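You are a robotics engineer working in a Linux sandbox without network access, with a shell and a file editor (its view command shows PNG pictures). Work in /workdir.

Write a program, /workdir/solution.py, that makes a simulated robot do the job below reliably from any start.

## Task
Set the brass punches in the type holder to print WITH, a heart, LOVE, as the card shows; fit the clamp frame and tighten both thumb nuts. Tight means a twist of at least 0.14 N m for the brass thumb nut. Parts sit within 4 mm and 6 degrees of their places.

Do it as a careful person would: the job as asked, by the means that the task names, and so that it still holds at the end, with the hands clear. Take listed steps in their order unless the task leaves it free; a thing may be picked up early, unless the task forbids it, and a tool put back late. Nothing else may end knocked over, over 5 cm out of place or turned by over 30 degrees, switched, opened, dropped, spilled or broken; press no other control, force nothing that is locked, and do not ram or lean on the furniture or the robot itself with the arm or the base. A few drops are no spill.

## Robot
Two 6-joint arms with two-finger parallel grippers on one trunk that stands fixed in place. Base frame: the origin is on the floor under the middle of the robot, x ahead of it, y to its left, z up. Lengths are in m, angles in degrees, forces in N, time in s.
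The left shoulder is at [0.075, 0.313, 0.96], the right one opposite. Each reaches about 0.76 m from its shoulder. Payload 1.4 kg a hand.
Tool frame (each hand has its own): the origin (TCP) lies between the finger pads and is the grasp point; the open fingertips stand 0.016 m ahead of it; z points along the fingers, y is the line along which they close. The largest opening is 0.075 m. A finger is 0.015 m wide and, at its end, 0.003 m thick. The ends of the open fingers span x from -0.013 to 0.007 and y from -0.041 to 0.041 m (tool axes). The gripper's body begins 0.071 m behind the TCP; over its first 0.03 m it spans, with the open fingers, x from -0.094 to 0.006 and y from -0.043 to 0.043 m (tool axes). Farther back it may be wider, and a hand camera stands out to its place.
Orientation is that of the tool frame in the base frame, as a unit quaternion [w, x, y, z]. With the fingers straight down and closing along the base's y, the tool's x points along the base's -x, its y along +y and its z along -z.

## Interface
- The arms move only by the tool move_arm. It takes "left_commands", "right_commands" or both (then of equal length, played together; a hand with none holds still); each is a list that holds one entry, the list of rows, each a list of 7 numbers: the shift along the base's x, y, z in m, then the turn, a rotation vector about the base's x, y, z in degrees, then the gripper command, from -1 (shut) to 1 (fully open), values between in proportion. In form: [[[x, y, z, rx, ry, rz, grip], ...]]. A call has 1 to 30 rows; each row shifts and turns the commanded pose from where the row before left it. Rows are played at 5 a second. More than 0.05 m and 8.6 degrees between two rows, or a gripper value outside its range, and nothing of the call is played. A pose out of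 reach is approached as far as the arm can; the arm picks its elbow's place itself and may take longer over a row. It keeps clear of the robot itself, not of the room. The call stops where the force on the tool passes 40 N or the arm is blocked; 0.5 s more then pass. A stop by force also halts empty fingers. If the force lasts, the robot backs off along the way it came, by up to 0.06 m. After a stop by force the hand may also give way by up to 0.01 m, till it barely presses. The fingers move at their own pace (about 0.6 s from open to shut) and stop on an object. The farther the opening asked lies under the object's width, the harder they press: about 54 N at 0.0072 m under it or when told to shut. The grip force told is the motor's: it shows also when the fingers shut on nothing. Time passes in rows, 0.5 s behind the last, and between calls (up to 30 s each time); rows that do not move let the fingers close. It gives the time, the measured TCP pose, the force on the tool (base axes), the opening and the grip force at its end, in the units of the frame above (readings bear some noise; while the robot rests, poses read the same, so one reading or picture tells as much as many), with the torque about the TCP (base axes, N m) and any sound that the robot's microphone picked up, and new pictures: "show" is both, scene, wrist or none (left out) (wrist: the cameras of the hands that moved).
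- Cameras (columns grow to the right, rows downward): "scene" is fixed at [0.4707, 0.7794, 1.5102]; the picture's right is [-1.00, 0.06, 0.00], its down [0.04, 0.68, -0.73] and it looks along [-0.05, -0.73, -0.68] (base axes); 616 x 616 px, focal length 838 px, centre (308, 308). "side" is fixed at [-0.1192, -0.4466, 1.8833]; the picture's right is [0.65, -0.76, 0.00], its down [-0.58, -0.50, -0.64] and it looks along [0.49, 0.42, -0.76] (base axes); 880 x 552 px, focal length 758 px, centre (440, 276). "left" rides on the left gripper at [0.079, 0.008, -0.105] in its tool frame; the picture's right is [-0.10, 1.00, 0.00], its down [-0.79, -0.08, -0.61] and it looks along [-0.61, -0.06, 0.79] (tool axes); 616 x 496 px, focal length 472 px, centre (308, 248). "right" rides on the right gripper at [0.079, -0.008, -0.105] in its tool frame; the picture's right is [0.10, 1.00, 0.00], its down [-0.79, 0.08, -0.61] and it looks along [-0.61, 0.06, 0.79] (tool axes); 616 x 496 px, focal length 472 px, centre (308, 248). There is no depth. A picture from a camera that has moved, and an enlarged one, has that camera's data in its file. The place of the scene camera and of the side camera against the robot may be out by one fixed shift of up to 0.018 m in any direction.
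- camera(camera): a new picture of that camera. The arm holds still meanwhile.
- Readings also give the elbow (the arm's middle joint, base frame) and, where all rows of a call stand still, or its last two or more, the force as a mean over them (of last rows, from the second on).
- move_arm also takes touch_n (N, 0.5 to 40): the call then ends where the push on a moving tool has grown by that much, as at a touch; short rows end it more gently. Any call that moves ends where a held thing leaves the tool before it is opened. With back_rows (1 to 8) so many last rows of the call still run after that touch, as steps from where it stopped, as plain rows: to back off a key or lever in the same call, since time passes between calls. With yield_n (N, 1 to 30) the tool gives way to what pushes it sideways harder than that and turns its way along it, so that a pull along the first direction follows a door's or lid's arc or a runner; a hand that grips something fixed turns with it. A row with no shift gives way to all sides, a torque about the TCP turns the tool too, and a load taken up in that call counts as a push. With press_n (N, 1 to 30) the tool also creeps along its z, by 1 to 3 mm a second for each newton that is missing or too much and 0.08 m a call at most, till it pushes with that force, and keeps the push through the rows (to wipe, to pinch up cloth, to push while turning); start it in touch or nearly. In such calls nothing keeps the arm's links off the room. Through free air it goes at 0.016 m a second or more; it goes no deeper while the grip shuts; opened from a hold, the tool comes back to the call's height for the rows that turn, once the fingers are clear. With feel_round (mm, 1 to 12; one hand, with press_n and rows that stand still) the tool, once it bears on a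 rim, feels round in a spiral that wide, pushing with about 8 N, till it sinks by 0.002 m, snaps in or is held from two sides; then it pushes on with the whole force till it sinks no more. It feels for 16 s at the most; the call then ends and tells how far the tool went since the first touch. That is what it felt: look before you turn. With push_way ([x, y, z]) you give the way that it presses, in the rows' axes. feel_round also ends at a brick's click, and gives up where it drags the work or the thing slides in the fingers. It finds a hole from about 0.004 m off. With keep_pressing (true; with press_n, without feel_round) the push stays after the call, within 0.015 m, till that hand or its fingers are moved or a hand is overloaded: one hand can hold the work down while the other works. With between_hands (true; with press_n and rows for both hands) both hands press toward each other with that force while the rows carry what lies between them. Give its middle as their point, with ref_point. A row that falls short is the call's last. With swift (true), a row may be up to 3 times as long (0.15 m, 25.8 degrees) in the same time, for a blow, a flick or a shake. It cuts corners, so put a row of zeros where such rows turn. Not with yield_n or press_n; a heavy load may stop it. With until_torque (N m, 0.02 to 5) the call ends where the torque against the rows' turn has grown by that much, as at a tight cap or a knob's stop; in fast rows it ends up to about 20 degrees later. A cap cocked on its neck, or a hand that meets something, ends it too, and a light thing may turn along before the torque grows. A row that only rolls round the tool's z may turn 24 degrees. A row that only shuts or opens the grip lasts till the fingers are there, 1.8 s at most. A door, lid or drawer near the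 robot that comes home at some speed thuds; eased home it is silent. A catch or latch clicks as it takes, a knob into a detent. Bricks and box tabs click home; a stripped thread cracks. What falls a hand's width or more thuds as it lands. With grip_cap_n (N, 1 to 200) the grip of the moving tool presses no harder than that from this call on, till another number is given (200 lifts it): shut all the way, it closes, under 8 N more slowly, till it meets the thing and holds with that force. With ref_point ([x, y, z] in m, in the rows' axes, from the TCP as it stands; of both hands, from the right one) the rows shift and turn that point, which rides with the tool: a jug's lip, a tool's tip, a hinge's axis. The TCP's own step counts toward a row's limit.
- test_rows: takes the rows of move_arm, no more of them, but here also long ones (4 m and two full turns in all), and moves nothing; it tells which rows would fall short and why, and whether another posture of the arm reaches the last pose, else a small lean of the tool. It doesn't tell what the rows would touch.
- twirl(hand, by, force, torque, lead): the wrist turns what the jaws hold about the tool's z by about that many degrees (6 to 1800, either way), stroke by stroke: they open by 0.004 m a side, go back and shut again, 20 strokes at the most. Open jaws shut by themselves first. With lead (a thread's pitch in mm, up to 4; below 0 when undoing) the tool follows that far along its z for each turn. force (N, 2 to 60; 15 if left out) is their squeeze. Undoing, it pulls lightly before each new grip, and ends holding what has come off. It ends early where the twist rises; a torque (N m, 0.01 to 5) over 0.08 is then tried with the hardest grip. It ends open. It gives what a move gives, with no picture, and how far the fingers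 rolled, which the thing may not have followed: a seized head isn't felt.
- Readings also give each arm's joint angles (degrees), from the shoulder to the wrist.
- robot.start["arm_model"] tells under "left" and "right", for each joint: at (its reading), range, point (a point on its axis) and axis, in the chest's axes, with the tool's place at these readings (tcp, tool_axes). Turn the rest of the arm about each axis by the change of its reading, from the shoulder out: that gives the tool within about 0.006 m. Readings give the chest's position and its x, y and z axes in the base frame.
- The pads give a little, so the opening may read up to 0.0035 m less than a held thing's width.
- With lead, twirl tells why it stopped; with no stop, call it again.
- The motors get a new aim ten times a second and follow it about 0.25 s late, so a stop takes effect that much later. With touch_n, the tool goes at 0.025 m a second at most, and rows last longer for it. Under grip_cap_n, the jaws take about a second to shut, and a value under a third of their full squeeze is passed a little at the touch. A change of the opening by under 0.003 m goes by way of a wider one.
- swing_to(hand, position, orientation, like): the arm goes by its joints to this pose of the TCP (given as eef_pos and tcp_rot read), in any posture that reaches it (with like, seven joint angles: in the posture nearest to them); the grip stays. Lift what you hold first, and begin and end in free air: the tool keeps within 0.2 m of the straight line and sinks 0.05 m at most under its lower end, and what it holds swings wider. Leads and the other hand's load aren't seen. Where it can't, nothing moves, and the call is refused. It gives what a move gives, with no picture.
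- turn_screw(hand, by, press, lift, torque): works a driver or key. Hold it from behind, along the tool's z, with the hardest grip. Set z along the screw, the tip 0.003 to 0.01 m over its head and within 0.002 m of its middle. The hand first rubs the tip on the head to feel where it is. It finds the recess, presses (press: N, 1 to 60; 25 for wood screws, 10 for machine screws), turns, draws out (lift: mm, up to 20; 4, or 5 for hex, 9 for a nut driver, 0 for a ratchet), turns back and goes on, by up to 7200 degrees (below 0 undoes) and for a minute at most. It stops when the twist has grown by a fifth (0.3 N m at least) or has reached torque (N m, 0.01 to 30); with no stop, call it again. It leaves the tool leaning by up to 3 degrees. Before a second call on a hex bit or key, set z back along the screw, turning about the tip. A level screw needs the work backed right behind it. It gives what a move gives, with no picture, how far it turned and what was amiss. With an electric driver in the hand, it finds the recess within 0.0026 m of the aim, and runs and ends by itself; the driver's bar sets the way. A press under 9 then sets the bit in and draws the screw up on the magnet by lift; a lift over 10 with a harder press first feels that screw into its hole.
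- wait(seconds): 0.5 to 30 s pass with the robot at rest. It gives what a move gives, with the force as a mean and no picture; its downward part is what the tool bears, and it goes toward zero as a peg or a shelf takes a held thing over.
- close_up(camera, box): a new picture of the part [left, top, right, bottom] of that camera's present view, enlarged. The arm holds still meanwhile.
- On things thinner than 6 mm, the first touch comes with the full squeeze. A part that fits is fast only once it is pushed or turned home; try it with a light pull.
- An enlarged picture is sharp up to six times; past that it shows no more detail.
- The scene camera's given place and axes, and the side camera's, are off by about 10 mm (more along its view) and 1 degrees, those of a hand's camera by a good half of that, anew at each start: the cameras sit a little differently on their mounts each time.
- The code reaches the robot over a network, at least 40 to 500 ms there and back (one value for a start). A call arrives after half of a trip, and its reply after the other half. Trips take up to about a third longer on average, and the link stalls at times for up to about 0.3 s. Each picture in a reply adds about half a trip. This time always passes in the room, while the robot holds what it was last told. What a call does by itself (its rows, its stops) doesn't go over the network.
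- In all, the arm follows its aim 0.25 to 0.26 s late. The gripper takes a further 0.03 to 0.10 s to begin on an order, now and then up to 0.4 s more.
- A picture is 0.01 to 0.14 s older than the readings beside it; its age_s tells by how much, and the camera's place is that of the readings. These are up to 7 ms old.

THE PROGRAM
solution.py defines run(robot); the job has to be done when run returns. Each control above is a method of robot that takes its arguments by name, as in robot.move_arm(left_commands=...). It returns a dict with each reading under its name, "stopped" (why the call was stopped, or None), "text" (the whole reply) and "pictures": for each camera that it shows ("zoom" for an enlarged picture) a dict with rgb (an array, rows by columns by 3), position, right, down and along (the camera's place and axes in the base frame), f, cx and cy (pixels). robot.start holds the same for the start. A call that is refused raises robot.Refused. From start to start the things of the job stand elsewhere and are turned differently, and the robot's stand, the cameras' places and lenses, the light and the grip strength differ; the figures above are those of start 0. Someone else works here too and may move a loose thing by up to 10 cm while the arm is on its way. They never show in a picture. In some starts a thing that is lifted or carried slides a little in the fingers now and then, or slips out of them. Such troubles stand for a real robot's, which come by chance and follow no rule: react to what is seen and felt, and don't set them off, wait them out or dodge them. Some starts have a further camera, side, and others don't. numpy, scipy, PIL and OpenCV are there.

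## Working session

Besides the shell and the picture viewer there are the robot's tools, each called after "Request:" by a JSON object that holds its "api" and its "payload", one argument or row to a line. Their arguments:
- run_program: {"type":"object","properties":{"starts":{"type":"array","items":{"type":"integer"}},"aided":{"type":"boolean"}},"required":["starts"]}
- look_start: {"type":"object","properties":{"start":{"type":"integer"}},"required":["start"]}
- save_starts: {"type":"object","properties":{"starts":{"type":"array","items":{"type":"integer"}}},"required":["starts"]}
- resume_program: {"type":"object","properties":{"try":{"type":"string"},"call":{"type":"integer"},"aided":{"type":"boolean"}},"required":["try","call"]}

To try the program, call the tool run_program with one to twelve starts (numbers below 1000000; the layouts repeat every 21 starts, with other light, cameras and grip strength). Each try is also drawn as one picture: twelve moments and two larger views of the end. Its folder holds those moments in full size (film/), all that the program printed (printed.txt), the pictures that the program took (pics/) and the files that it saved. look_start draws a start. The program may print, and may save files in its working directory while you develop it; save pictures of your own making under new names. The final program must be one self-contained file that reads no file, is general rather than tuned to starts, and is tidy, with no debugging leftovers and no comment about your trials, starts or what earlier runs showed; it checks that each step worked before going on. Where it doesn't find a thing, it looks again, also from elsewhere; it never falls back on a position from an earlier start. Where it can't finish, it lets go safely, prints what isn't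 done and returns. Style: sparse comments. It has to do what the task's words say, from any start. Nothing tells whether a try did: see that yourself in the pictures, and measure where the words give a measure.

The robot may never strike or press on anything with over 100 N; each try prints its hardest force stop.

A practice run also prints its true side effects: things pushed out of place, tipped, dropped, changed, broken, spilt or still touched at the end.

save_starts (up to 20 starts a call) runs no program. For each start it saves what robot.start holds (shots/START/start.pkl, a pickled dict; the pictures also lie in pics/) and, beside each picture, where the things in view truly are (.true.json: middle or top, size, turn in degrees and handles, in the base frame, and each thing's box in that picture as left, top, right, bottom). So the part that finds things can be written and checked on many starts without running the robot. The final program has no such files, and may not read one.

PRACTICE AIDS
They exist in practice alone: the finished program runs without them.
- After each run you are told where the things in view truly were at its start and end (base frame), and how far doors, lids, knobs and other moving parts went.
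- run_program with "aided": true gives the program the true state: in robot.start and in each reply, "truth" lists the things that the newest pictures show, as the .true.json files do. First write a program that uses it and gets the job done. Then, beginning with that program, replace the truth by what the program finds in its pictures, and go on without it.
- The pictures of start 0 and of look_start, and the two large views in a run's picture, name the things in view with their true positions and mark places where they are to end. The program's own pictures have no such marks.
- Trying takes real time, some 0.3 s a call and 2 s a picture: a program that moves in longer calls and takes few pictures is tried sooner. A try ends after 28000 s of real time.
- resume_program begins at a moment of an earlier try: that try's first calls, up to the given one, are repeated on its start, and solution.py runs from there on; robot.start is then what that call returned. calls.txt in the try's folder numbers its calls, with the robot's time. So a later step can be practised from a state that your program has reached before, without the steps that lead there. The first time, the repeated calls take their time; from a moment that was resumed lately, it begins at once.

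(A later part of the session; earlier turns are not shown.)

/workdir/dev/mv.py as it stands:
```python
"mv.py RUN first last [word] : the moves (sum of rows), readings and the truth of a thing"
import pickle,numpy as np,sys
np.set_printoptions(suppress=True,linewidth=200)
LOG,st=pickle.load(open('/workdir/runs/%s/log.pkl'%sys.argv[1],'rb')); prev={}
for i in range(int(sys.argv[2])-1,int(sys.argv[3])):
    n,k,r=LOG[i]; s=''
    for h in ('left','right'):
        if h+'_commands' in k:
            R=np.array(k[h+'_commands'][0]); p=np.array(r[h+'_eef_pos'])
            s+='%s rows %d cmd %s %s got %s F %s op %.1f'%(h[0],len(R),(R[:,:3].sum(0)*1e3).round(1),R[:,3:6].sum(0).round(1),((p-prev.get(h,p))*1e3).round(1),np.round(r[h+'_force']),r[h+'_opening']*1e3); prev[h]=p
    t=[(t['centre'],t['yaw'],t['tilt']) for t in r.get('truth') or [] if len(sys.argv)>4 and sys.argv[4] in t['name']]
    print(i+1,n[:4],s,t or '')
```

```bash
cd /workdir && awk '$1>=519 && $1<=533' runs/035_start41/trace.txt | cut -c1-200; cat src/e_arm.py
```

```text
519 p113   963   saw r holder [ 391.8 -177.7  760. ] yaw -83.5 tilt 0.0 d [-0.6  0.  -0. ] sup 0.67 tint 0.28 let 0.00 sh 0.28
519 p113   963   set E [-59.6   0.    9.8] yaw 0.0 tilt 0.0
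519 p113   963 CK 519
521 p114   966   saw r holder [ 391.8 -176.9  760. ] yaw -83.3 tilt 0.0 d [-0.   0.8  0. ] sup 0.77 tint 0.21 let 0.00 sh 0.57
523 p115   968   saw r holder [ 392.7 -178.6  760. ] yaw -83.5 tilt 0.0 d [ 0.9 -1.8 -0. ] sup 0.66 tint 0.22 let 0.00 sh 0.31
525 p116   971   saw r holder [ 392.  -177.5  760. ] yaw -83.4 tilt 0.0 d [-0.7  1.1  0. ] sup 0.69 tint 0.17 let 0.00 sh 0.49
527 p117   974   saw r holder [ 392.7 -178.8  760. ] yaw -83.5 tilt 0.0 d [ 0.7 -1.3 -0. ] sup 0.75 tint 0.28 let 0.00 sh 0.31
529 p118   976   saw r holder [ 391.9 -178.   760. ] yaw -83.4 tilt 0.0 d [-0.8  0.9  0. ] sup 0.82 tint 0.23 let 0.00 sh 0.52
530 p119   976   saw r holder [ 391.9 -178.   760. ] yaw -83.4 tilt 0.0 d [-0.  0. -0.] sup 0.78 tint 0.28 let 0.00 sh 0.61
531 p120   976   row 0 False
531 p120   976 CK 531
531 p120   976 TAKE W [ 398.7 -234.9  769.8] yaw -83.3 tilt 0.1 right lean 0 slant 0 w18.0 sp30 k0 c0.31 -> [ 459. -182.  760.] yaw -90.0 tilt 0.0
533 p121   984   saw r holder [ 392.1 -178.2  760. ] yaw -83.5 tilt 0.0 d [ 0.  -0.5  0. ] sup 0.81 tint 0.52 let 0.00 sh 0.30
# ---------------------------------------------------------------- arms

class Trouble(Exception):
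    pass


class Slipped(Trouble):
    pass


DEGREES = np.repeat([1, 180 / np.pi], 3)
STILL = np.zeros(6)
RISES = A([0, 7, 14, 22, 32, 45, 60, 80, 105, 135, 170]) * MM


class Arm:
    """Moves one hand between true poses."""

    def __init__(self, world, side):
        self.world, self.robot, self.map, self.side = world, world.robot, world.map, side
        self.held, self.in_hand, self.least, self.asked, self.read, self.ahead = None, None, 0.0, 0.075, None, STILL
        self.note(self.robot.start)
        self.given_mount = self.mount = inv(self.read) @ camera_of(self.robot.start["pictures"][side])
        outward = np.sign(SHOULDER[side][1])
        self.home = tool_at(SHOULDER[side] + [0.2, 0.1 * outward, 0.02], 25 * outward)

    def note(self, reply):
        turned = Rotation.from_quat(np.roll(reply[self.side + "_tcp_rot"], -1)).as_matrix()
        before, self.read = self.read, pose(reply[self.side + "_eef_pos"], turned)
        self.opening, self.force = reply[self.side + "_opening"], A(reply[self.side + "_force"])
        if before is not None:
            self.map.moved(self.side, joints(self.side, self.read) - joints(self.side, before))
        return reply

    @property
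    def pose(self):
        return self.map.tool(self.side, self.read)

    def reach(self, T):
        return self.map.reach(self.side, T)

    def stretch(self, T):
        """From 0 to 1: the farther out the hand is, the less exactly it comes to rest."""
        return ramp(norm((place(T) - SHOULDER[self.side])[..., :2], axis=-1), 0.47, 0.65)

    def within_reach(self, poses, margin):
        """The poses, drawn toward the shoulder as far as is needed."""
        poses = np.array(poses)
        for _ in range(25):
            beyond = self.reach(poses) < margin
            poses[beyond, :2, 3] += 0.006 * unit(SHOULDER[self.side] - place(poses[beyond]))[:, :2]
            if not beyond.any():
                break
        return poses

    def play(self, rows, **options):
        """Plays rows, and keeps count of how far the commanded pose is ahead of the measured one."""
        aim, grip = nudged(self.read, self.ahead), float(np.clip(self.asked / 0.0375 - 1, -1, 1))
        for first in range(0, len(rows), 30):
            part = rows[first:first + 30]
            commands = {self.side + "_commands": [[[*map(float, row), grip] for row in part]]}
            reply = self.note(self.robot.move_arm(**commands, **options))
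            aim = functools.reduce(nudged, A(part) / DEGREES, aim)
            if reply["stopped"] or "out of reach" in reply["text"]:
                aim = self.read
            self.ahead = between(self.read, aim)
            if self.held and self.opening < self.least:
                raise Slipped("the %s hand lost what it held" % self.side)
            if reply["stopped"]:
                break
        return reply

    def follow(self, poses, step=0.045, spin=8.3, **options):
        rows, last = [], nudged(self.read, self.ahead)
        for T in poses:
            read = self.map.reading_for(self.side, T, self.read)
            d, last = between(last, read) * DEGREES, read
            count = int(max(norm(d[:3]) / step, norm(d[3:]) / spin)) + 1
            rows += [d / count] * count
        return self.play(rows + [STILL], **options, **({"swift": True} if spin > 8.5 else {}))

    def go(self, T, step=0.012, within=8, tries=6):
        """A straight move, corrected till the hand is within some mm in its axes; tells whether nothing held it up."""
        for _ in range(tries):
            stopped = self.follow([T], step)["stopped"]
            off = between(self.pose, T)
            free = not stopped and norm(off[:3]) < 0.008
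            swing = abs(off[5]) * (self.held.shape.radius if self.held else 0)
            if not free or (np.maximum(abs(off[:3] @ T[:3, :3]), swing * Y) < A(within) * MM).all():
                break
            self.ahead = STILL
        return free

    def push(self, *shifts, step=0.003):
        """Shifts the commanded pose, whatever the hand touches."""
        counts = (norm(shifts, axis=1) / step).astype(int) + 1
        return self.play([*np.repeat(np.c_[shifts, 0 * A(shifts)] / counts[:, None], counts, 0), STILL])

    def grip(self, opening):
        self.asked = opening
        return self.play([STILL])

    def raised(self, poses):
        """The poses of a way, lifted just clear of what stands on the table."""
        count, k = len(poses), np.arange(len(poses))
        levels = self.within_reach(pose(np.outer(RISES, Z))[:, None] @ poses, min(2, *self.reach(poses[[0, -1]])))
        room = self.world.room_for_hand(levels, max(self.opening, self.asked), self.held, self.in_hand)
        near_ends = room[0, [0, -1]].min() + 0.1 * np.minimum(k, k[::-1]) / count - 0.002
        lack = np.maximum(np.minimum(0.011 if self.held else 0.02, near_ends) - room, 0)
        needed = (lack + 0.02 * RISES[:, None]).argmin(0)
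        level = (needed - np.maximum(abs(k[:, None] - k) - 1, 0)).max(1)
        return np.r_[levels[level, k][int(level[0] == 0):count - (level[-1] == 0)], poses[-1:]]

    def hazard(self, poses):
        """How ill a load would fare along a way, were it to slip: it should be low and far from the table's edge."""
        world, P = self.world, place(poses @ self.in_hand)
        height = np.maximum(P[:, 2] - TABLE, 0.02)
        bare = world.lookup(np.minimum(world.to_edge, world.to_clutter), P)
        return (10 * height + 3 * np.exp(-bare / (height if small(self.held) else 0.02))).mean()

    def route(self, goal):
        start = self.pose
        q0, q1, line = joints(self.side, start), joints(self.side, goal), place(goal) - place(start)
        turns = abs(q1 - q0) / A([6.5] * 5 + [6.5 if self.held else 18])
        t = np.linspace(0, 1, 3 + int(max(*turns, norm(line) / (0.019 if self.held else 0.035))))[:, None]
        poses = pose(place(start) + t * line, [chain(self.side, q)[2][:3, :3] for q in q0 + t * (q1 - q0)])
        poses[-1] = goal
        if not self.held or norm(line) < 0.08:
            return self.raised(poses)
        bulge = np.minimum(np.minimum(t, 1 - t), 0.1 / norm(line)) * np.cross(Z, line)
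        ways = [(bend, self.raised(pose(bend * bulge) @ poses)) for bend in (0, 0.33, -0.33, 0.66, -0.66, 1, -1)]
        return min(ways, key=lambda way: self.hazard(way[1]) + 0.15 * abs(way[0]))[1]

    def sweep(self, goal):
        stopped = self.follow(self.route(goal), spin=8.3 if self.held else 24)["stopped"]
        self.ahead = STILL
        return not stopped

    def travel(self, goal):
        """Goes through free air, with the other hand out of the way."""
        for _ in range(3):
            for other in self.world.arms.values():
                if other is not self and norm(place(other.pose) - place(other.home)) > 0.06:
                    other.sweep(other.home)
            if self.sweep(goal):
                return
            self.go(shift(z=0.02) @ self.pose)
        raise Trouble("the %s arm is blocked" % self.side)
```

```bash
cd /workdir && python dev/mv.py 035_start58 142 153 ' t punch' | cut -c1-260; grep -n "^1[45][0-9]" runs/035_start58/calls.txt | cut -c1-250 | sed -n 5,14p
```

```text
142 move l rows 2 cmd [ 0.2 -1.9  2.1] [-0.2  0.  -0.1] got [0. 0. 0.] F [-7.  1. -1.] op 30.0 [([0.518, 0.354, 0.772], -39.0, 0)]
143 move l rows 1 cmd [0. 0. 0.] [0. 0. 0.] got [-0.9 -0.1  0.1] F [ 8.  0. -0.] op 17.2 [([0.517, 0.354, 0.772], -39.0, 0)]
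144 move l rows 6 cmd [ 0.  0. 28.] [0. 0. 0.] got [ 0.6  0.2 25.6] F [ 5.  1. -2.] op 17.2 [([0.518, 0.354, 0.797], -39.0, 0)]
145 move l rows 20 cmd [-136.7 -301.4   12.3] [1.1 0.9 9. ] got [-136.9 -300.5   13.2] F [ 4. -4. -2.] op 17.2 [([0.38, 0.05, 0.809], -31.0, 0)]
146 came  [([0.38, 0.05, 0.809], -31.0, 0)]
147 move l rows 4 cmd [ -0.1  -0.3 -27.3] [ 0.1 -0.3  0.3] got [ -0.4  -1.  -24.6] F [-6.  4.  1.] op 17.2 [([0.38, 0.05, 0.785], -30.0, 0)]
148 move l rows 4 cmd [-0.  -0.  -9.9] [ 0. -0. -0.] got [ 1.1 -0.2 -8.8] F [-2.  0.  1.] op 17.2 [([0.381, 0.049, 0.776], -30.0, 1)]
149 move l rows 2 cmd [-0.8  0.8 -3.7] [ 0.6  0.4 -0.3] got [-1.5  0.  -4.1] F [-5.  4.  3.] op 17.2 [([0.38, 0.05, 0.772], -30.0, 0)]
150 move l rows 1 cmd [0. 0. 0.] [0. 0. 0.] got [-0.3  0.9 -0.5] F [-1.  0.  0.] op 28.9 [([0.441, 0.118, 0.07], -24.0, 143)]
151 move l rows 6 cmd [ 0.4  0.9 39.3] [0.2 0.3 0.2] got [ 0.2  0.3 37.3] F [-0.  0. -3.] op 28.9 [([1.131, 0.548, 0.011], -8.0, 104)]
152 came  [([1.131, 0.548, 0.011], -8.0, 104)]
153 clos  [([1.131, 0.548, 0.011], -8.0, 104)]
144:144 233.1 s move_arm
145:145 238.2 s move_arm
146:146 238.3 s camera
147:147 239.8 s move_arm
148:148 241.2 s move_arm
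149:149 242.3 s move_arm
150:150 243.3 s move_arm
151:151 245.1 s move_arm
152:152 245.2 s camera
153:153 245.5 s close_up
```

```bash
cd /workdir && python dev/ov.py 035_start58 1 2 47n 48n; ls runs/035_start58/film; cat dev/ov.py
```

```text
00_0s.png
01_42s.png
02_94s.png
03_157s.png
04_246s.png
05_350s.png
06_496s.png
07_579s.png
08_664s.png
09_748s.png
10_870s.png
11_1030s.png
"ov.py RUN scale cols idx... : pictures (index = pN of the trace) with the map drawn over them -> v/m.png"
import sys; sys.path[:0]=['/workdir/dev']
from dv import *
SH={v:k for k,v in NAME.items()}
def files(run): return [f for f in sorted(glob.glob('/workdir/runs/%s/pics/*.png'%run),key=lambda f:int(f.split('/')[-1].split('_')[0])) if '/000_' not in f]
def load(run,k):
    S=pickle.load(open('/workdir/runs/%s/snap.pkl'%run,'rb')); s=S[k]; p=picture(files(run)[k-1+len(files(run))-max(S)]); v=View(p,s['white']); v.rgb=p['rgb']; v.camera=s['camera']; v.name=s['name']
    v.things=[Thing(SH[n],T) for n,T in s['things']]; v.extra=[Thing(SH[n],T) for n,T in s['extra']]
    if s['hand']: v.hand=Thing(gripper(round(s['hand'][1]/MM,1)),s['hand'][0]); v.mask-=v.outline([v.hand],int(.008*v.f))
    return v
def paint(v,things,S=1,col=(255,0,255),img=None,gamma=.7):
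    if img is None: img=cv2.resize(np.uint8(255*(v.rgb/255)**gamma),None,fx=S,fy=S,interpolation=cv2.INTER_CUBIC if S>=1 else cv2.INTER_AREA)
    for t in things:
        if not hasattr(t.shape,'dots'): continue
        P=apply(t.T,t.shape.edges(apply(inv(t.T),v.eye))[0])
        if t is not v.hand: P=P[v.shows(P,next((q for q in v.things if q.shape is t.shape and norm(q.middle-t.middle)<.015),t))]
        for u in (v.project(P)+.5)*S-.5:
            if abs(u).max()<1e4: cv2.circle(img,(int(round(u[0])),int(round(u[1]))),int(S>1.4),col,-1)
    return img
def sheet(ims,cols):
    h=max(i.shape[0] for i in ims); w=max(i.shape[1] for i in ims); ims=[np.pad(i,((0,h-i.shape[0]),(0,w-i.shape[1]),(0,0))) for i in ims]; ims+=[0*ims[0]]*(-len(ims)%cols)
    cv2.imwrite('/workdir/v/m.png',np.vstack([np.hstack(ims[k:k+cols]) for k in range(0,len(ims),cols)])[...,::-1])
if __name__=='__main__':
    run,S,cols=sys.argv[1],float(sys.argv[2]),int(sys.argv[3]); ims=[]
    for k in sys.argv[4:]:
        v=load(run,int(k.rstrip('n'))); im=paint(v,[] if k[-1]=='n' else v.things+[v.hand]*bool(v.hand),S)
        if k[-1]!='n': paint(v,v.extra,S,(0,255,0),im)
        cv2.putText(im,k,(5,22),0,.8,(255,255,0),2); ims.append(im)
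    sheet(ims,cols)
```

View /workdir/v/m.png

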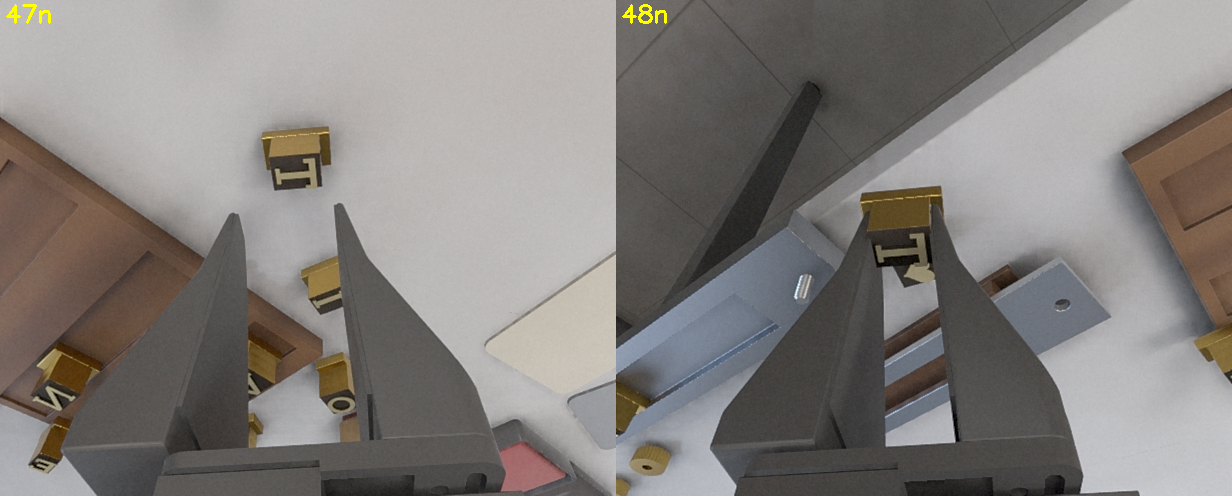

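```bash
cd /workdir && cat src/f_world.py
```

```text
# ---------------------------------------------------------------- finding and keeping track of things

# height over the table, headings, and the support and colour that a fit needs
LARGE = {BOARD: (0, range(-45, 136, 4), 0.65, 0.8), FRAME: (0.012, range(-130, -49, 3), 0.62, 0.58),
         HOLDER: (0, range(-130, -49, 3), 0.52, 0.55), CARD: (0, range(-120, -59, 4), 0.52, 0.25)}
ASTRAY = {STRAY_FRAME: (0.005, range(-180, 0, 3), 0.66, 0.6), HOLDER: (0.008, range(-130, -49, 3), 0.7, 0.55)}
LOOKOUTS = (40, 0.36, 22), (12, 0.36, 25), (-12, 0.34, 25), (-5, 0.26, 0), (40, 0.27, 0)
LOOSE = np.repeat([0.004, 0.15], 3)
PINCHED, ROCKING = A([[0.003, 0.001, 0.002, 0.002, 0.1, 0.005], [0.003, 0.003, 0.003, 0.003, 0.05, 0.03]])
CELL, CORNER, CELLS = 0.005, A([0.2, -0.7]), (281, 131)


def gap_between(shape, T0, T1):
    return norm(apply(T0, shape.corners) - apply(T1, shape.corners), axis=1).max()


def small(thing):
    return thing.shape.radius < 0.03


class World:
    def __init__(self, robot):
        self.robot, self.map = robot, Map()
        self.arms = {side: Arm(self, side) for side in SHOULDER}
        self.white, self.dull, self.fitted = {}, collections.defaultdict(list), {}
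        self.base, self.rest, self.surveys = HOLDER, None, 0
        self.to_edge = self.to_clutter = np.ones(CELLS, np.float32)

    @property
    def holder(self):
        return self.get(HOLDER)

    @property
    def clamped(self):
        return self.base is CLAMPED_HOLDER

    @property
    def things(self):
        """What lies loose, the frame's rest, and the parts that ride on the holder."""
        holder = self.holder
        for part, seat in self.fitted.items() if holder else ():
            part.T = holder.T @ seat
        return self.map.things + [self.rest] * bool(self.rest) + list(self.fitted) * bool(holder)

    def get(self, shape):
        return next((t for t in self.map.things if t.shape.kind is shape and (t.named or not small(t))), None)

    def complete(self):
        return all(map(self.get, LARGE)) and sum(map(small, self.map.things)) >= len(PUNCHES) + 2

    def aim(self, lens):
        """Gives a lens the best present estimate of its pose."""
        lens.things, arm = self.things, self.arms.get(lens.name)
        if not arm:
            lens.camera = nudged(lens.given, self.map.of("scene"))
            return lens
        tool = self.map.tool(arm.side, lens.given @ inv(arm.given_mount))
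        lens.camera = tool @ pose(R=rot(np.degrees(self.map.of(arm.side)[CAMERA_TURN]))) @ arm.mount
        lens.hand = Thing(gripper(round(lens.opening / MM, 1)), tool)
        if arm.held:
            arm.held.T = tool @ arm.in_hand
            lens.things = self.things + [arm.held]
        return lens

    def view(self, camera, whole=None, around=None, half=0.05):
        if whole is None:
            picture = self.robot.camera(camera=camera)["pictures"][camera]
        else:
            reach_px = whole.size / whole.size[0] * np.clip(half * whole.scale(around), 52, 300)
            middle = np.clip(whole.project(around), reach_px, whole.size - reach_px)
            box = [int(c) for c in (*(middle - reach_px), *(middle + reach_px))]
            picture = self.robot.close_up(camera=camera, box=box)["pictures"]["zoom"]
        view = View(picture, self.white.setdefault(camera, table_white(np.asarray(picture["rgb"]))))
        view.name, view.given = camera, view.camera
        if camera in self.arms:
            view.opening = self.arms[camera].opening
            view.mask -= view.outline([self.aim(view).hand], int(0.008 * view.f))
        return self.aim(view)

    def calibrate(self, arm):
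        """Finds where the fingertips are for the hand's camera; the brightest of several pictures shows them best."""
        inward, brightest, fits = -np.sign(SHOULDER[arm.side][1]), 0, []
        for azimuth, lean in ((25, 0), (5, 5), (15, -10), (35, 15), (-10, 0), (20, 25)):
            arm.travel(self.lookout(arm, inward * azimuth, 0.33, lean))
            picture = self.robot.camera(camera=arm.side)["pictures"][arm.side]
            brightest = np.maximum(brightest, np.asarray(picture["rgb"]))
            self.white[arm.side] = table_white(brightest)
            view = View(dict(picture, rgb=brightest), self.white[arm.side])
            view.camera = arm.given_mount
            fits.append(find_fingers(view, round(arm.opening / MM, 1)))
            if len(fits) > 1 and fits[-1].support > 0.93:
                break
        arm.mount = inv(best_of(fits).T) @ arm.given_mount

    def lookout(self, arm, azimuth, radius, lean, height=0.97):
        return tool_at(SHOULDER[arm.side] * [1, 1, 0] + rot(azimuth * Z) @ [radius, 0, height], azimuth, lean)

    def record(self, view, thing, fit):
        thing.named |= fit.letter > 0.85
        if thing.shape is NUT:
            fit.T = fit.T @ turn(Z, heading((inv(fit.T) @ thing.T)[:3, 0]))
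        self.map.observe(view, thing, fit)
        board, holder = self.get(BOARD), self.holder
        floors = [TABLE]
        if small(thing) and holder and holder.distance(place(thing.T) * [1, 1, 0] + (TABLE + 0.004) * Z) < 0:
            floors = [TABLE + POCKET_FLOOR * MM] * (thing.shape is not NUT)
        elif small(thing) and (not board or board.distance(thing.middle * [1, 1, 0] + TABLE * Z) < 0.01):
            floors = []
        if not small(thing) and thing.floor:
            self.map.settle(thing, thing.floor, np.inf)
        elif floors:
            self.map.settle(thing, floors[0])
        for twin in [t for t in self.map.things if small(t) and small(thing) and t is not thing]:
            if thing.distance(twin.middle) < 0 and twin.distance(thing.middle) < 0:
                self.map.remove(twin)
        if thing.shape is FRAME:
            self.rest = Thing(REST, thing.T @ shift(z=-0.012))
        self.aim(view)

    def track(self, view, thing, least=0.0):
        """Fits a known thing again near its place; tells whether it is there."""
        if thing not in self.map.things:
            return False
        radius = np.clip(2.5 * self.map.doubt(view, thing) + 0.005, 0.008, 0.06)
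        spin = 2 if not small(thing) else 8
        poses = [about(thing.middle, turn(Z, k * spin)) @ thing.T for k in (0, 1, -1, 2, -2)]
        freedom = np.repeat([0.05, 0.2], 3) if small(thing) else self.map.freedom(view, thing.T, thing.floor)
        fit = refit(view, thing.shape, poses, radius, thing, freedom)
        if small(thing):
            fit = polished(view, fit, thing)
            facing = thing.shape.faces(apply(inv(fit.T), view.eye)) and fit.letter
            good = believable(fit) and (not facing or fit.letter > 0.85)
        else:
            good = fit.support > max(least, LARGE[thing.shape.kind][2] - 0.05) and fit.share > 0.1
        if good:
            self.record(view, thing, fit)
        return good

    def measure(self, view, thing, nudges=(), freedom=LOOSE, axes=np.eye(3)):
        """The pose of a held or fitted part as the view shows it, or None."""
        fits = []
        for T in by_letter(view, thing.shape, thing.T, thing) + [thing.T, *nudges]:
            fits.append(Fit(view, thing.shape, T, but=thing, freedom=freedom, axes=axes))
            if fits[-1].support > 0.68 + 0.07 * small(thing) and (fits[-1].letter > 0.9 or not thing.shape.glyph):
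                break
        fit = best_of(fits)
        surprise = 0.12 * (gap_between(thing.shape, fit.T, thing.T) > 0.004)
        return fit.T if fit.support > surprise + (0.4 if fit.letter > 0.85 else 0.55) else None

    def seek_missing(self, view):
        for shape in [BOARD, FRAME] * (not self.clamped) + [self.base] + [CARD] * (view.name != "scene"):
            if not self.get(shape.kind):
                self.seek_large(view, shape)
        for shape in [HOLDER] * (self.base is HOLDER) + [STRAY_FRAME] * (not self.clamped):
            if self.surveys and view.name != "scene" and not self.get(shape.kind):
                self.seek_large(view, shape, astray=True)

    def seek_large(self, view, shape, astray=False):
        height, yaws, support, tint = ASTRAY[shape] if astray else LARGE[shape.kind]
        floor = None if astray else TABLE + height
        turned = lambda p: [flat(*p[:2], yaw, TABLE + height) @ turn(X, roll)
                            for yaw in yaws for roll in ((0, -14, 14) if astray else (0,))]
        lookalikes = {HOLDER: [FRAME, BOARD], FRAME: [HOLDER] * astray}.get(shape.kind, [])
        mask, view.mask = view.mask, view.mask * (1 - view.outline(filter(None, map(self.get, lookalikes))))
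        areas = [(A([0.55, 0]), 0.42)]
        if shape is CARD:
            middles = grid(np.arange(0.45, 0.76, 0.08), np.arange(-0.56, 0.6, 0.08), [TABLE + 0.05])
            found = [search(view, [(shape, T) for T in turned(p)[::2]], p, 0.045, 0.004)[0]
                     for p in middles[view.inside(middles, 30) & (view.scale(middles) > 1100)]]
            areas = [(place(T), 0.025) for _, _, T in sorted(found, key=lambda f: -f[0])[:2]]
        fits = [refit(view, shape, turned(p), radius, None, self.map.freedom(view, turned(p)[0], floor))
                for p, radius in areas]
        view.mask = mask
        fits = [fit for fit in fits if fit.support > support and fit.tint > tint and fit.share > 0.6]
        if fits:
            self.record(view, self.get(shape.kind) or Thing(shape, best_of(fits).T, floor), best_of(fits))

    def study(self, view, wanted):
        """Accounts for the punches and nuts in a close view; gives those that are seen."""
        visible = [t for t in self.map.things if small(t) and wanted(t.middle) and view.share(t) > 0.6]
        seen = [t for t in sorted(visible, key=lambda t: norm(t.middle - view.eye)) if self.track(view, t)]
        missing, tried = [t for t in visible if t not in seen], []
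        while True:
            view.things = [t for t in view.things if t not in missing]
            spots = [p for p in view.brass_spots(self.brassy(view.things)) if wanted(p) and
                     view.inside(p, 0.016 * view.scale(p)) and all(norm(p - q) > 0.006 for q in tried)]
            if not spots:
                break
            tried.append(spots[0])
            mask = view.mask
            view.mask = mask * (1 - view.outline(self.brassy(view.things)))
            fit = recognise(view, spots[0])
            view.mask = mask
            if not believable(fit) or abs(fit.middle[2] - TABLE - 0.02) > 0.06:
                self.dull[view.name].append(spots[0])
                continue
            thing = (fit.letter > 0.85 and self.get(fit.shape)) or self.kin(view, fit, seen)
            missing = [t for t in missing if t is not thing]
            if thing.shape is not fit.shape:
                self.map.remove(thing)
                thing.shape, thing.named = fit.shape, False
            self.record(view, thing, fit)
            seen.append(thing)
        for thing in missing:
            if view.share(thing) > 0.85 and self.gone(view, thing):
                self.map.remove(thing)
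        self.aim(view)
        return seen

    def kin(self, view, fit, seen):
        """The known thing that a fit most likely stands for, or else a new one."""
        alike = [t for t in self.map.things if t not in seen and small(t) and (t.shape is NUT) == (fit.shape is NUT)
                 and not (t.named and fit.letter > 0.85)
                 and norm(t.middle - fit.middle) < 0.015 + 2 * self.map.doubt(view, t)]
        return min(alike, key=lambda t: norm(t.middle - fit.middle), default=Thing(fit.shape, fit.T))

    def gone(self, view, thing):
        return thing in self.map.things and self.map.doubt(view, thing) < 0.008 and self.colour_on(view, thing) < 0.25

    def brassy(self, things):
        rows = [Thing(FULL_ROW, t.T) for t in things if t.shape is self.base is not HOLDER]
        return rows + [t for t in things if small(t) or t.shape is CARD]

    @staticmethod
    def colour_on(view, thing):
        area = view.outline([thing]) * view.mask
        return (getattr(view, thing.shape.colour) * area).sum() / (area.sum() + 1)

    def scan(self, camera, focus=None, radius=0.06):
        """Brings the map up to date with what a camera shows, round a focus or everywhere."""
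        view = self.view(camera)
        wanted = lambda p: focus is None or norm((p - focus)[:2]) < radius
        large = [t for t in map(self.get, LARGE) if t and (focus is None or t.distance(focus) < radius)
                 and view.share(t) > (0.12 if focus is not None and norm(t.middle - focus) < 0.01 else 0.25)]
        view.seen = [t for t in large if self.track(view, t, 0.76)]
        if focus is None:
            self.seek_missing(view)
        if focus is not None:
            close = [t for t in self.map.things if small(t) and wanted(t.middle) and view.share(t) > 0.6]
            view.seen += [t for t in close if view.scale(t.middle) > 2200 and self.track(view, t)]
        zoomed = []
        while len(zoomed) < 12:
            doubtful = [t.middle for t in self.map.things if small(t) and t not in view.seen and view.share(t) > 0.7
                        and (focus is not None or self.colour_on(view, t) < 0.25 or self.map.doubt(view, t) > 0.006)]
            strange = [p for p in view.brass_spots(self.brassy(view.things)) if view.inside(p, 0.014 * view.scale(p))
                       and sum(norm(p - q) < 0.02 for q in self.dull[camera]) < 2 + self.surveys]
            places = [p for p in doubtful + strange if wanted(p) and view.scale(p) > 500 + 400 * (camera != "scene")
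                      and all(norm(view.project(p) - q) > 0.025 * view.scale(p) for q in zoomed)]
            if not places:
                break
            zoomed.append(view.project(places[0]))
            view.seen += self.study(self.view(camera, view, places[0], 0.06), wanted)
            self.aim(view)
        for thing in (t for t in large if t not in view.seen):
            if self.track(view, thing):
                view.seen.append(thing)
            elif view.share(thing) > 0.7 and thing.shape in (self.base, FRAME):
                self.seek_large(view, thing.shape)
        return view

    def survey(self, done=lambda: False):
        """Looks the table over with every camera, each time from slightly other places."""
        rng, views = np.random.default_rng(self.surveys), []
        for arm in self.arms.values():
            arm.travel(arm.home)
        views.append(self.scan("scene"))
        for side, inward in (("left", -1), ("right", 1)):
            for azimuth, radius, lean in LOOKOUTS:
                if done():
                    return views
                jitter = rng.uniform(-1, 1, 3) * [14, 0.03, 6] * (self.surveys > 0)
                self.arms[side].travel(self.lookout(self.arms[side], *A([inward * azimuth, radius, lean]) + jitter))
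                views.append(self.scan(side))
        self.surveys += 1
        return views

    def chart_table(self, views):
        """Maps the bare table: its edges, and the things on it that are no part of the job."""
        cells = np.dstack([*np.meshgrid(*(CORNER[k] + CELL * np.arange(CELLS[1 - k]) for k in (0, 1))),
                           np.full(CELLS, TABLE)])
        votes, weights = np.zeros((2, *CELLS), np.float32)
        for view in map(self.aim, views):
            clear = view.mask * (1 - view.outline(self.things, int(0.006 * view.f / (view.eye[2] - TABLE))))
            weight = sample(clear, view.project(cells), cv2.BORDER_CONSTANT) * (view.scale(cells) / 1000) ** 2
            votes += weight * sample(view.plain, view.project(cells))
            weights += weight
        bare = cv2.morphologyEx(np.uint8(votes > 0.45 * weights), cv2.MORPH_OPEN, np.ones((3, 3)))
        for thing in self.things:
            bare |= thing.distance(cells * [1, 1, 0] + thing.middle[2] * Z) < (0.014 if small(thing) else 0.024)
        _, labels, stats, _ = cv2.connectedComponentsWithStats(bare)
        table = np.zeros(CELLS, np.uint8)
        cv2.fillConvexPoly(table, cv2.convexHull(cv2.findNonZero(np.uint8(labels == 1 + stats[1:, 4].argmax()))), 1)
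        self.to_edge = CELL * cv2.distanceTransform(np.pad(table, 1), cv2.DIST_L2, 5)[1:-1, 1:-1]
        clutter = cv2.morphologyEx(np.uint8((bare == 0) & (weights > 0) & (self.to_edge > 0.015)), cv2.MORPH_OPEN,
                                   np.ones((2, 2)))
        self.to_clutter = CELL * (cv2.distanceTransform(1 - clutter, cv2.DIST_L2, 5) - 1)

    @staticmethod
    def lookup(chart, P):
        i, j = np.moveaxis(((P[..., :2] - CORNER) / CELL).round().astype(int), -1, 0)
        return chart[np.clip(j, 0, CELLS[0] - 1), np.clip(i, 0, CELLS[1] - 1)]

    def room(self, P, but=(), limit=0.03):
        """The distance from each point to the nearest thing, up to a limit."""
        room, low, high = np.full(P.shape[:-1], limit), P.reshape(-1, 3).min(0), P.reshape(-1, 3).max(0)
        for thing in self.things:
            middle, radius = thing.middle, thing.shape.radius + limit
            if thing not in but and norm(middle - np.clip(middle, low, high)) < radius:
                near = np.square(P - middle).sum(-1) < radius ** 2
                room[near] = np.minimum(room[near], thing.distance(P[near]) - 0.012 * (thing.shape is CARD))
        return room

    def room_for_hand(self, poses, opening, held=None, in_hand=None):
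        skin = gripper(round(opening / MM)).skin
        if held:
            skin = np.r_[skin, apply(in_hand, held.shape.dots[0][::4])]
        P = apply(poses, skin)
        return np.minimum(self.room(P), P[..., 2] - TABLE).min(-1)
```

```bash
cd /workdir && python dev/ov.py 035_start41 1 3 114 115 116 117 118 119n; python dev/mv.py 035_start41 529 529 ' punch' | cut -c1-700; awk '$1>=519 && $1<=531' runs/035_start41/trace.txt | wc -l; cat dev/jobtail.py
```

```text
529 came  [([0.395, -0.231, 0.782], -83.0, 0), ([0.393, -0.215, 0.782], 97.0, 0), ([0.391, -0.204, 0.782], -83.0, 0), ([0.39, -0.189, 0.782], -83.0, 0), ([0.388, -0.173, 0.782], -83.0, 0), ([0.386, -0.159, 0.782], -83.0, 0), ([0.385, -0.144, 0.782], -83.0, 0), ([0.382, -0.128, 0.782], -83.0, 0), ([0.38, -0.114, 0.782], -83.0, 0)]
12
import io
JOB=[]; CK={}
ALL={**NAME,SET_HOLDER:'setholder',CLAMPED_HOLDER:'clamped'}; SHAPES={id(k):v for k,v in ALL.items()}
def freeze(job):
    class P(pickle.Pickler):
        def persistent_id(s,o):
            if isinstance(o,Shape) and id(o) in SHAPES: return SHAPES.get(id(o),'x')
            if isinstance(o,Spy): return 'robot'
            if isinstance(o,type) and o.__name__ in CLASSES: return 'cls'+o.__name__
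    b=io.BytesIO(); P(b).dump(job); return b.getvalue()
CLASSES={c.__name__:c for c in (Job,World,Map,Arm,Planner,Thing,Fit,Plan,Shape)}
def thaw(data,robot):
    class U(pickle.Unpickler):
        def persistent_load(s,k): return robot if k=='robot' else CLASSES[k[3:]] if k.startswith('cls') else {v:q for q,v in ALL.items()}.get(k)
    return U(io.BytesIO(data)).load()
def gs(p,t): return '%s lean %.0f slant %.0f w%.1f sp%.0f k%d c%.2f'%(p.arm.side,180-tilt(t.T@p.grasp.pick),norm(rotvec(p.grasp.pick@inv(p.grasp.hold))),p.grasp.width*1e3,p.spread*1e3,p.grasp.kind,p.cost)
LIMIT=[3000]
class Enough(Exception): pass
def checkpoint(job):
    if NOW[0]>LIMIT[0]: raise Enough()
    job.world.last_fit=None; CK[BASE[0]+len(LOG)]=freeze(job); say('CK',BASE[0]+len(LOG))
BASE=[0]
wrap(Job,'step',before=checkpoint)
wrap(Job,'take',before=lambda s,t,p: say('TAKE',nm(t),ps(t.T),gs(p,t),'' if p.release is None else '-> '+ps(p.release)),after=lambda r,s,t,p: say('  took' if r else '  NOT TAKEN','op',p.arm.opening*1e3))
wrap(Job,'nudge',before=lambda s,t,p: say('NUDGE',nm(t),ps(t.T),gs(p,t),mm(place(p.release))),after=lambda r,s,t,p: say('  nudged',ps(t.T)))
wrap(Job,'check_hold',before=lambda s,a,v: setattr(s,'_ih',a.in_hand),after=lambda r,s,a,v: say('  hold',r,'d',mm(place(a.in_hand)-place(s._ih)),rotvec(a.in_hand@inv(s._ih)).round(1),'sup',s.world.last_fit.support,'let',float(s.world.last_fit.letter),'sh',s.world.last_fit.share))
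wrap(Job,'set_punch',before=lambda s,p,h: say('SET',nm(p)),after=lambda r,s,p,h: say('  set',nm(p),ps(s.world.fitted[p]) if p in s.world.fitted else 'FAILED '+ps(inv(h.T)@p.T)))
wrap(Job,'recover',before=lambda s,a: say('SLIPPED/RECOVER',a.side,nm(a.held),'op',a.opening*1e3))
wrap(Trouble,'__init__',before=lambda s,*a: say('TROUBLE',*a))
wrap(World,'survey',before=lambda s,*a: say('SURVEY'))
wrap(Job,'put_back',before=lambda s: say('PUT BACK'))
wrap(Job,'confirm_frame',after=lambda r,s,a,f,h: say('  frame',s.world.clamped,ps(inv(h.T)@s.world.last_fit.T),s.world.last_fit.support))
wrap(Planner,'choose_bench',after=lambda r,s: say('BENCH',ps(s.bench.T),r))
def _rel(a):
    h=a.world.holder
    return '' if not (a.held and h and h.distance(place(a.pose))<.04) else 'in holder %s %s'%(mm(place(inv(h.T)@a.pose@a.in_hand)),rotvec(inv(h.T)@a.pose@a.in_hand).round(1))
wrap(Arm,'go',before=lambda a,T,*x,**k: setattr(a,'_n',len(LOG)),after=lambda r,a,T,*x,**k: say('    go',r,'n',len(LOG)-a._n,'err',mm(place(a.pose)-place(T)),'%.1f'%norm(rotvec(a.pose@inv(T))),'F',a.force.round(),_rel(a)))
wrap(Arm,'push',after=lambda r,a,*d,**k: say('    push',mm(d[0]),len(d),'F',a.force.round(),_rel(a)))
def finish():
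    pickle.dump(CK,open('ck.pkl','wb'))
def resumed(robot,run,call):
    job=thaw(pickle.load(open('/workdir/runs/%s/ck.pkl'%run,'rb'))[call],robot); BASE[0]=call; WORLD.append(job.world)
    job.__dict__.setdefault('twists',collections.Counter()); job.__dict__.setdefault('misses',collections.Counter())
    for a in job.world.arms.values():
        a.ahead=a.ahead if len(getattr(a,'ahead',[]))==6 else STILL
        if a.side+'_eef_pos' in robot.start: a.note(robot.start)
    return job
wrap(Job,'check_row',after=lambda r,s,h: say('  row',len(s.row),h.shape is SET_HOLDER))
def truth(word):
    T=next((r[2]['truth'] for r in LOG[::-1] if r[2].get('truth')),[])
    return [(t['name'],t.get('centre'),t.get('yaw'),t.get('tilt')) for t in T if word in t['name']]
def _nutsay(r,s,h,stud):
    w=s.world; f=w.last_fit
    say('  NUT',stud,r,'holder',ps(h.T),'fit',mm(place(inv(h.T)@f.T)),'sup',f.support,'tw',s.twists[stud],[t[1:3] for t in truth('nut') if t[1][2]>.775])
wrap(Job,'sight_nut',after=_nutsay)
def _fol(r,a,poses,*x,**k):
    if 'until_torque' in k or (a.held and a.held.shape is NUT and len(poses)==1 and x==(0.003,)): say('    follow',k,r['stopped'],'err',mm(place(a.pose)-place(poses[-1])),'left %.0f'%norm(rotvec(a.pose@inv(poses[-1]))),'F',a.force.round(),r[a.side+'_moment'],'op',a.opening*1e3,_rel(a))
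wrap(Arm,'follow',after=_fol)

def truerow():
    T=next((r[2]['truth'] for r in LOG[::-1] if r[2].get('truth')),[]); h=[t for t in T if 'holder' in t['name']]
    if not h: return ''
    a=np.radians(h[0]['yaw']); u=A([np.cos(a),np.sin(a),0])*-np.sign(np.sin(a)); c=A(h[0]['centre'])
    x=sorted([(A(t['centre'])-c)@u for t in T if 'punch' in t['name'] and abs((A(t['centre'])-c)@u)<.07 and abs(np.cross(A(t['centre'])-c,u)[2])<.01],reverse=True)[:9]
    return '%s %s'%(mm(A(x)-PACKED[:len(x)]).round(),h[0]['centre'][:2])
wrap(Job,'close_row',before=lambda s,a,h: setattr(s,'_tr',truerow()),after=lambda r,s,a,h: say('  SHOVE %.1f'%((r-PACKED[len(s.row)])*1e3),s._tr,'->',truerow()))
```

View /workdir/v/m.png

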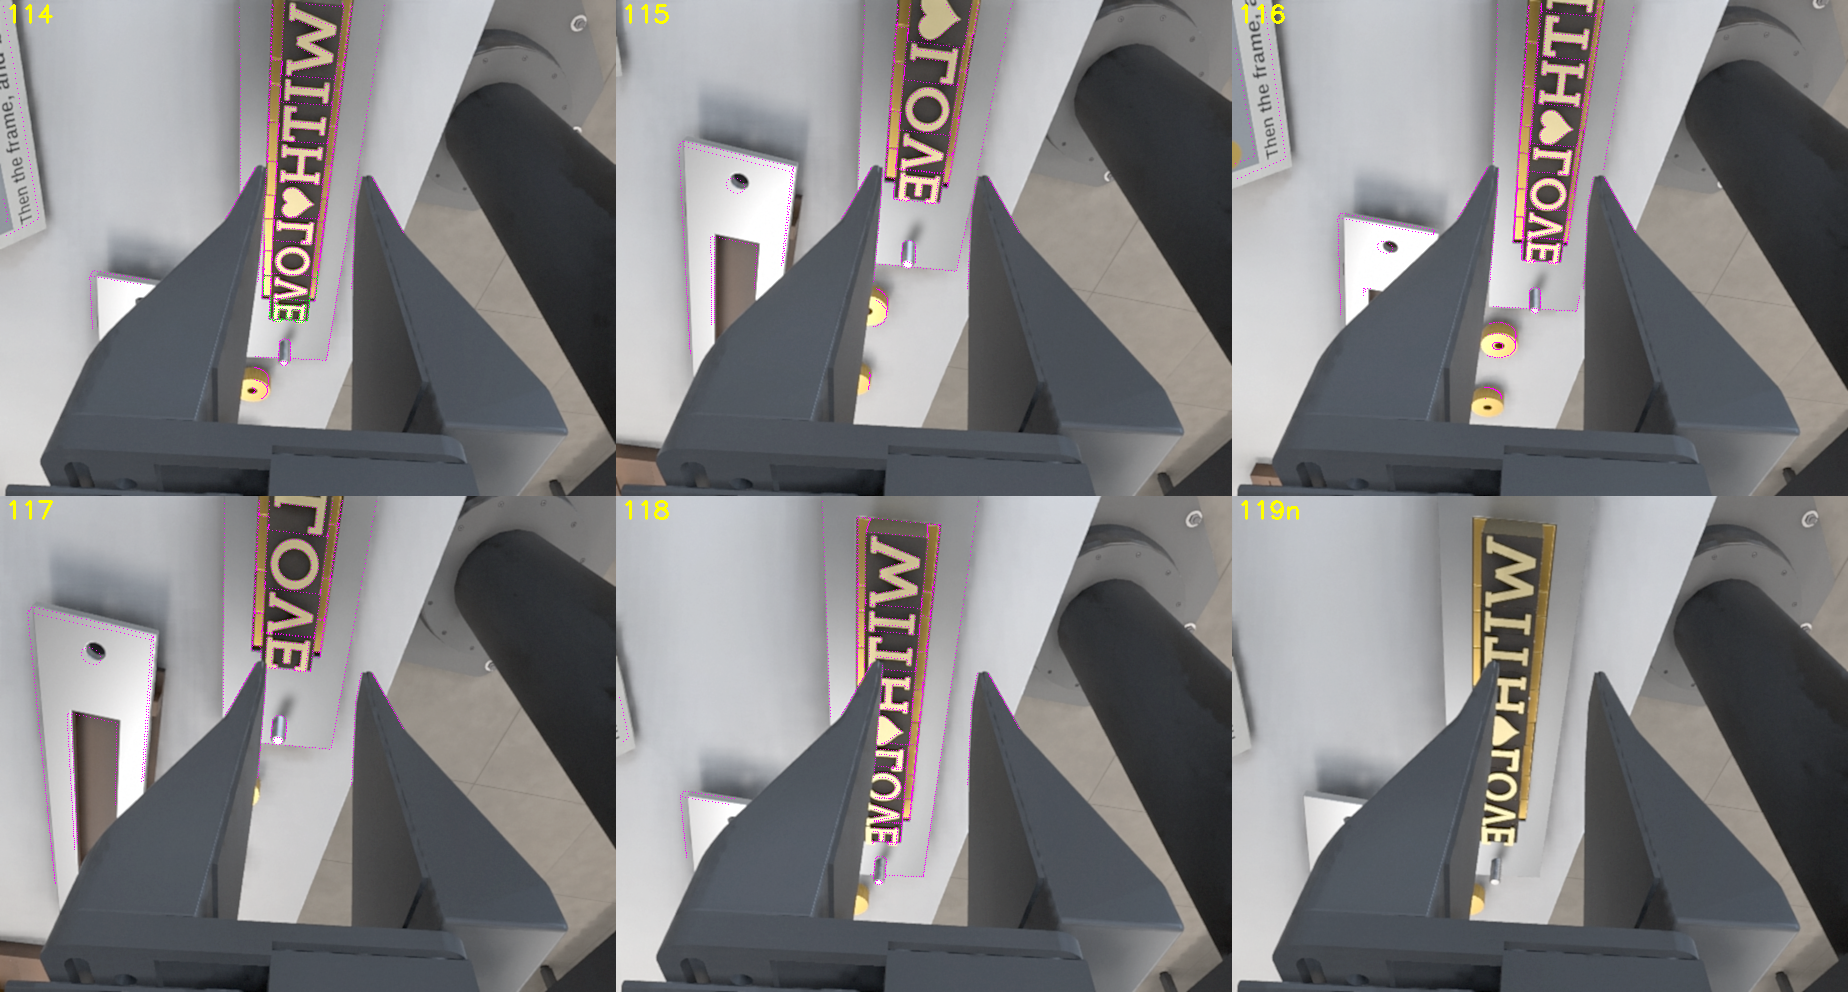

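```bash
cd /workdir && cat dev/chaos.py; for s in 40 54; do grep -B1 "TROUBLE" runs/035_start$s/trace.txt | cut -c1-120; grep "SLIP" runs/035_start$s/trace.txt; done; for s in 1024 ; do echo == $s; grep -v "MAP\| dq \|saw . board\|saw . card\|miss . card\|miss . board" runs/035_start$s/trace.txt | awk '$1>=48 && $1<=100' | cut -c1-150 | grep -v "saw . [A-Zhn][a-z]*? \|saw . [A-Z] \|saw . nut\|saw . heart" | head -40; done; python dev/mv.py 035_start1024 55 66 holder | cut -c1-220
```

```text
# dev only: opens the fingers at random to rehearse the recovery from drops
import os,re
_m=re.search(r'start(\d+)',os.getcwd()); START=int(_m[1]) if _m else -1
RNG=np.random.default_rng(abs(START)); DOOM=[0]; DROPS=collections.Counter()
def _doom(r,s,t,p):
    kind='frame' if t.shape.kind is FRAME else 'nut' if t.shape is NUT else 'holder' if t.shape.kind is HOLDER else 'punch'
    prob,most,calls={'frame':(.9,2,3),'nut':(.5,2,2),'holder':(.4,1,1),'punch':(.17,4,2)}[kind]; DOOM[0]=0
    if r and START>=1000 and DROPS[kind]<most and RNG.random()<prob: DROPS[kind]+=1; DOOM[0]=RNG.integers(1,calls+1)
wrap(Job,'take',after=_doom)
_play=Arm.play
def play(s,rows,**o):
    if s.held and DOOM[0]:
        DOOM[0]-=1
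        if not DOOM[0]:
            _play(s,list(rows[:RNG.integers(1,len(rows))])+[STILL],**o); say('CHAOS drop',nm(s.held),ps(s.pose@s.in_hand))
            s.grip(min(.075,s.opening+.012)); s.grip(0)
    return _play(s,rows,**o)
Arm.play=play
print('cwd',os.getcwd()[-40:])
303 p85    595    ## move_arm stopped in row 13 (right hand): the held thing left the tool; the commanded pose is now th
303 p85    595 TROUBLE the right hand lost what it held
303 p85    595 SLIPPED/RECOVER right heart op 0.00
347 p85    624     go True n 6 err [-0.6 -0.5 -1.4] 0.3 F [-5. -2.  0.] 
349 p85    627 TROUBLE the right hand lost what it held
349 p85    627 SLIPPED/RECOVER right V op 0.00
== 1024
 49 p30     72   saw r holder [593.  -28.9 760. ] yaw -88.3 tilt 0.0 d [-0.1 -0.  -0. ] sup 0.84 tint 0.78 let 0.00 sh 0.30
 49 p30     72   saw r frame [486.8 -38.7 772. ] yaw -85.3 tilt 0.0 d [ 0.  -0.1 -0. ] sup 0.70 tint 0.74 let 0.00 sh 0.71
 49 p30     72 CK 49
 49 p30     72 BENCH [ 398. -116.  760.] yaw -90.0 tilt 0.0 1.76
 49 p30     72 TAKE holder [593.  -28.9 760. ] yaw -88.3 tilt 0.0 right lean 25 slant 25 w10.5 sp22 k108 c0.83 -> [ 398. -116.  760.] yaw -90.0 tilt 0
 51 p31     78   saw r holder [593.1 -29.2 760. ] yaw -88.3 tilt 0.0 d [ 0.1 -0.3 -0. ] sup 0.80 tint 0.66 let 0.00 sh 0.68
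 52 p31     80     go True n 1 err [ 0.7 -1.7 -1. ] 0.4 F [-7. -6.  1.] 
 53 p31     81     go True n 1 err [ 1.4 -1.2  0.1] 0.5 F [-8. -5.  1.] 
 55 p31     84     push [ 0.  0. 28.] 1 F [  2.   2. -13.] 
 55 p31     84   took op 10.60
 56 p31     88 CHAOS drop holder [418.3 -99.8 811.9] yaw -90.0 tilt 3.7
 57 p31     91    ## move_arm None ["right hand out of reach, approached as far as the arm can: row 1 (row 1: the arm can't take that pose from this p
 58 p31     92 TROUBLE the right hand lost what it held
 58 p31     92 SLIPPED/RECOVER right holder op 0.00
 59 p31     93     go False n 1 err [14.1 -5.6 12. ] 0.4 F [ 1.  1. -2.] 
 62 p33     95   miss r heart
 62 p33     95   saw r frame [486.7 -38.7 772. ] yaw -85.3 tilt 0.0 d [-0.1  0.1  0. ] sup 0.72 tint 0.81 let 0.00 sh 0.65
 62 p33     95 CK 62
 62 p33     95 SURVEY
 69 p37    104   NEW s heart [418.2  26.7 760. ] yaw -16.2 tilt 0.0 d [2.2 2.7 4.2] sup 0.80 tint 0.76 let 0.87 sh 1.00
 69 p37    104   saw s frame [487.1 -38.3 772. ] yaw -85.2 tilt 0.0 d [-0. -0.  0.] sup 0.73 tint 0.70 let 0.00 sh 1.00
 71 p38    116   saw l frame [487.2 -38.3 772. ] yaw -85.3 tilt 0.0 d [ 0. -0. -0.] sup 0.83 tint 0.75 let 0.00 sh 0.97
 77 p41    129   saw l frame [487.4 -38.2 772. ] yaw -85.3 tilt 0.0 d [-0.  0. -0.] sup 0.95 tint 0.78 let 0.00 sh 0.31
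 79 p42    134   saw l frame [487.5 -38.3 772. ] yaw -85.3 tilt 0.0 d [0. 0. 0.] sup 0.92 tint 0.71 let 0.00 sh 0.63
 82 p43    143   saw r frame [487.5 -38.3 772. ] yaw -85.3 tilt 0.0 d [ 0.  -0.1 -0. ] sup 0.77 tint 0.72 let 0.00 sh 1.00
 83 p44    143   miss r heart
 85 p45    148   saw r frame [487.9 -38.4 772. ] yaw -85.3 tilt 0.0 d [-0.   0.1 -0. ] sup 0.77 tint 0.75 let 0.00 sh 0.37
 89 p47    156   saw r frame [487.8 -38.5 772. ] yaw -85.4 tilt 0.0 d [-0.  -0.1 -0. ] sup 0.62 tint 0.77 let 0.00 sh 0.53
 91 p48    160   saw r frame [487.8 -38.5 772. ] yaw -85.4 tilt 0.0 d [-0.  0.  0.] sup 0.71 tint 0.72 let 0.00 sh 0.88
 91 p48    160 SURVEY
 98 p52    168   NEW s heart [419.6  26.5 760. ] yaw -16.1 tilt 0.0 d [2.7 3.3 5.2] sup 0.78 tint 0.76 let 0.87 sh 1.00
 98 p52    168   saw s frame [487.9 -38.5 772. ] yaw -85.4 tilt 0.0 d [ 0.  0. -0.] sup 0.73 tint 0.70 let 0.00 sh 1.00
100 p53    180   saw l frame [488.  -38.5 772. ] yaw -85.3 tilt 0.0 d [ 0. -0. -0.] sup 0.78 tint 0.68 let 0.00 sh 1.00
55 move r rows 6 cmd [ 0.  0. 28.] [0. 0. 0.] got [0. 0. 0.] F [  2.   2. -13.] op 10.6 [([0.568, -0.026, 0.78], -88.0, 17)]
56 move r rows 13 cmd [-165.2  -71.4   36.7] [-0.4 19.7 -1.7] got [-158.5  -67.1   47.6] F [  6.   5. -12.] op 10.6 [([0.409, -0.092, 0.822], -90.0, 1)]
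57 move r rows 1 cmd [0. 0. 0.] [0. 0. 0.] got [-8.2  3.9 -6.6] F [ 1.  1. -2.] op 22.6 [([0.396, -0.085, 0.785], -88.0, 7)]
58 move r rows 1 cmd [0. 0. 0.] [0. 0. 0.] got [1.8 0.6 2. ] F [-2. -1. -1.] op 0.0 [([0.396, -0.085, 0.785], -88.0, 7)]
59 move r rows 5 cmd [ 2.6 -0.6 41.6] [ 0.2 -0.4 -0.2] got [14.9 -6.6 51.4] F [ 1.  1. -2.] op 0.0 [([0.396, -0.085, 0.785], -88.0, 7)]
60 move r rows 1 cmd [0. 0. 0.] [0. 0. 0.] got [ 0.6 -1.1  0.9] F [-1. -0. -0.] op 74.6 [([0.396, -0.085, 0.785], -88.0, 7)]
61 came  [([0.396, -0.085, 0.785], -88.0, 7)]
62 clos  [([0.396, -0.085, 0.785], -88.0, 7)]
63 move r rows 12 cmd [-130.3 -296.6  108.4] [  -2.2    4.  -115.1] got [-128.1 -297.2  108.6] F [-2. -0. -4.] op 74.6 [([0.396, -0.085, 0.785], -88.0, 7)]
64 move l rows 3 cmd [ 0.4 -1.9  0.5] [-0.2 -0.3 -0.6] got [0. 0. 0.] F [-2. -0. -1.] op 75.0 [([0.396, -0.085, 0.785], -88.0, 7)]
65 move r rows 4 cmd [-16.6   7.1 -12.9] [ 0.6 -0.5 -0.1] got [-17.9   6.8 -11.2] F [ 3. -2.  1.] op 74.6 [([0.396, -0.085, 0.785], -88.0, 7)]
66 came  [([0.396, -0.085, 0.785], -88.0, 7)]
```

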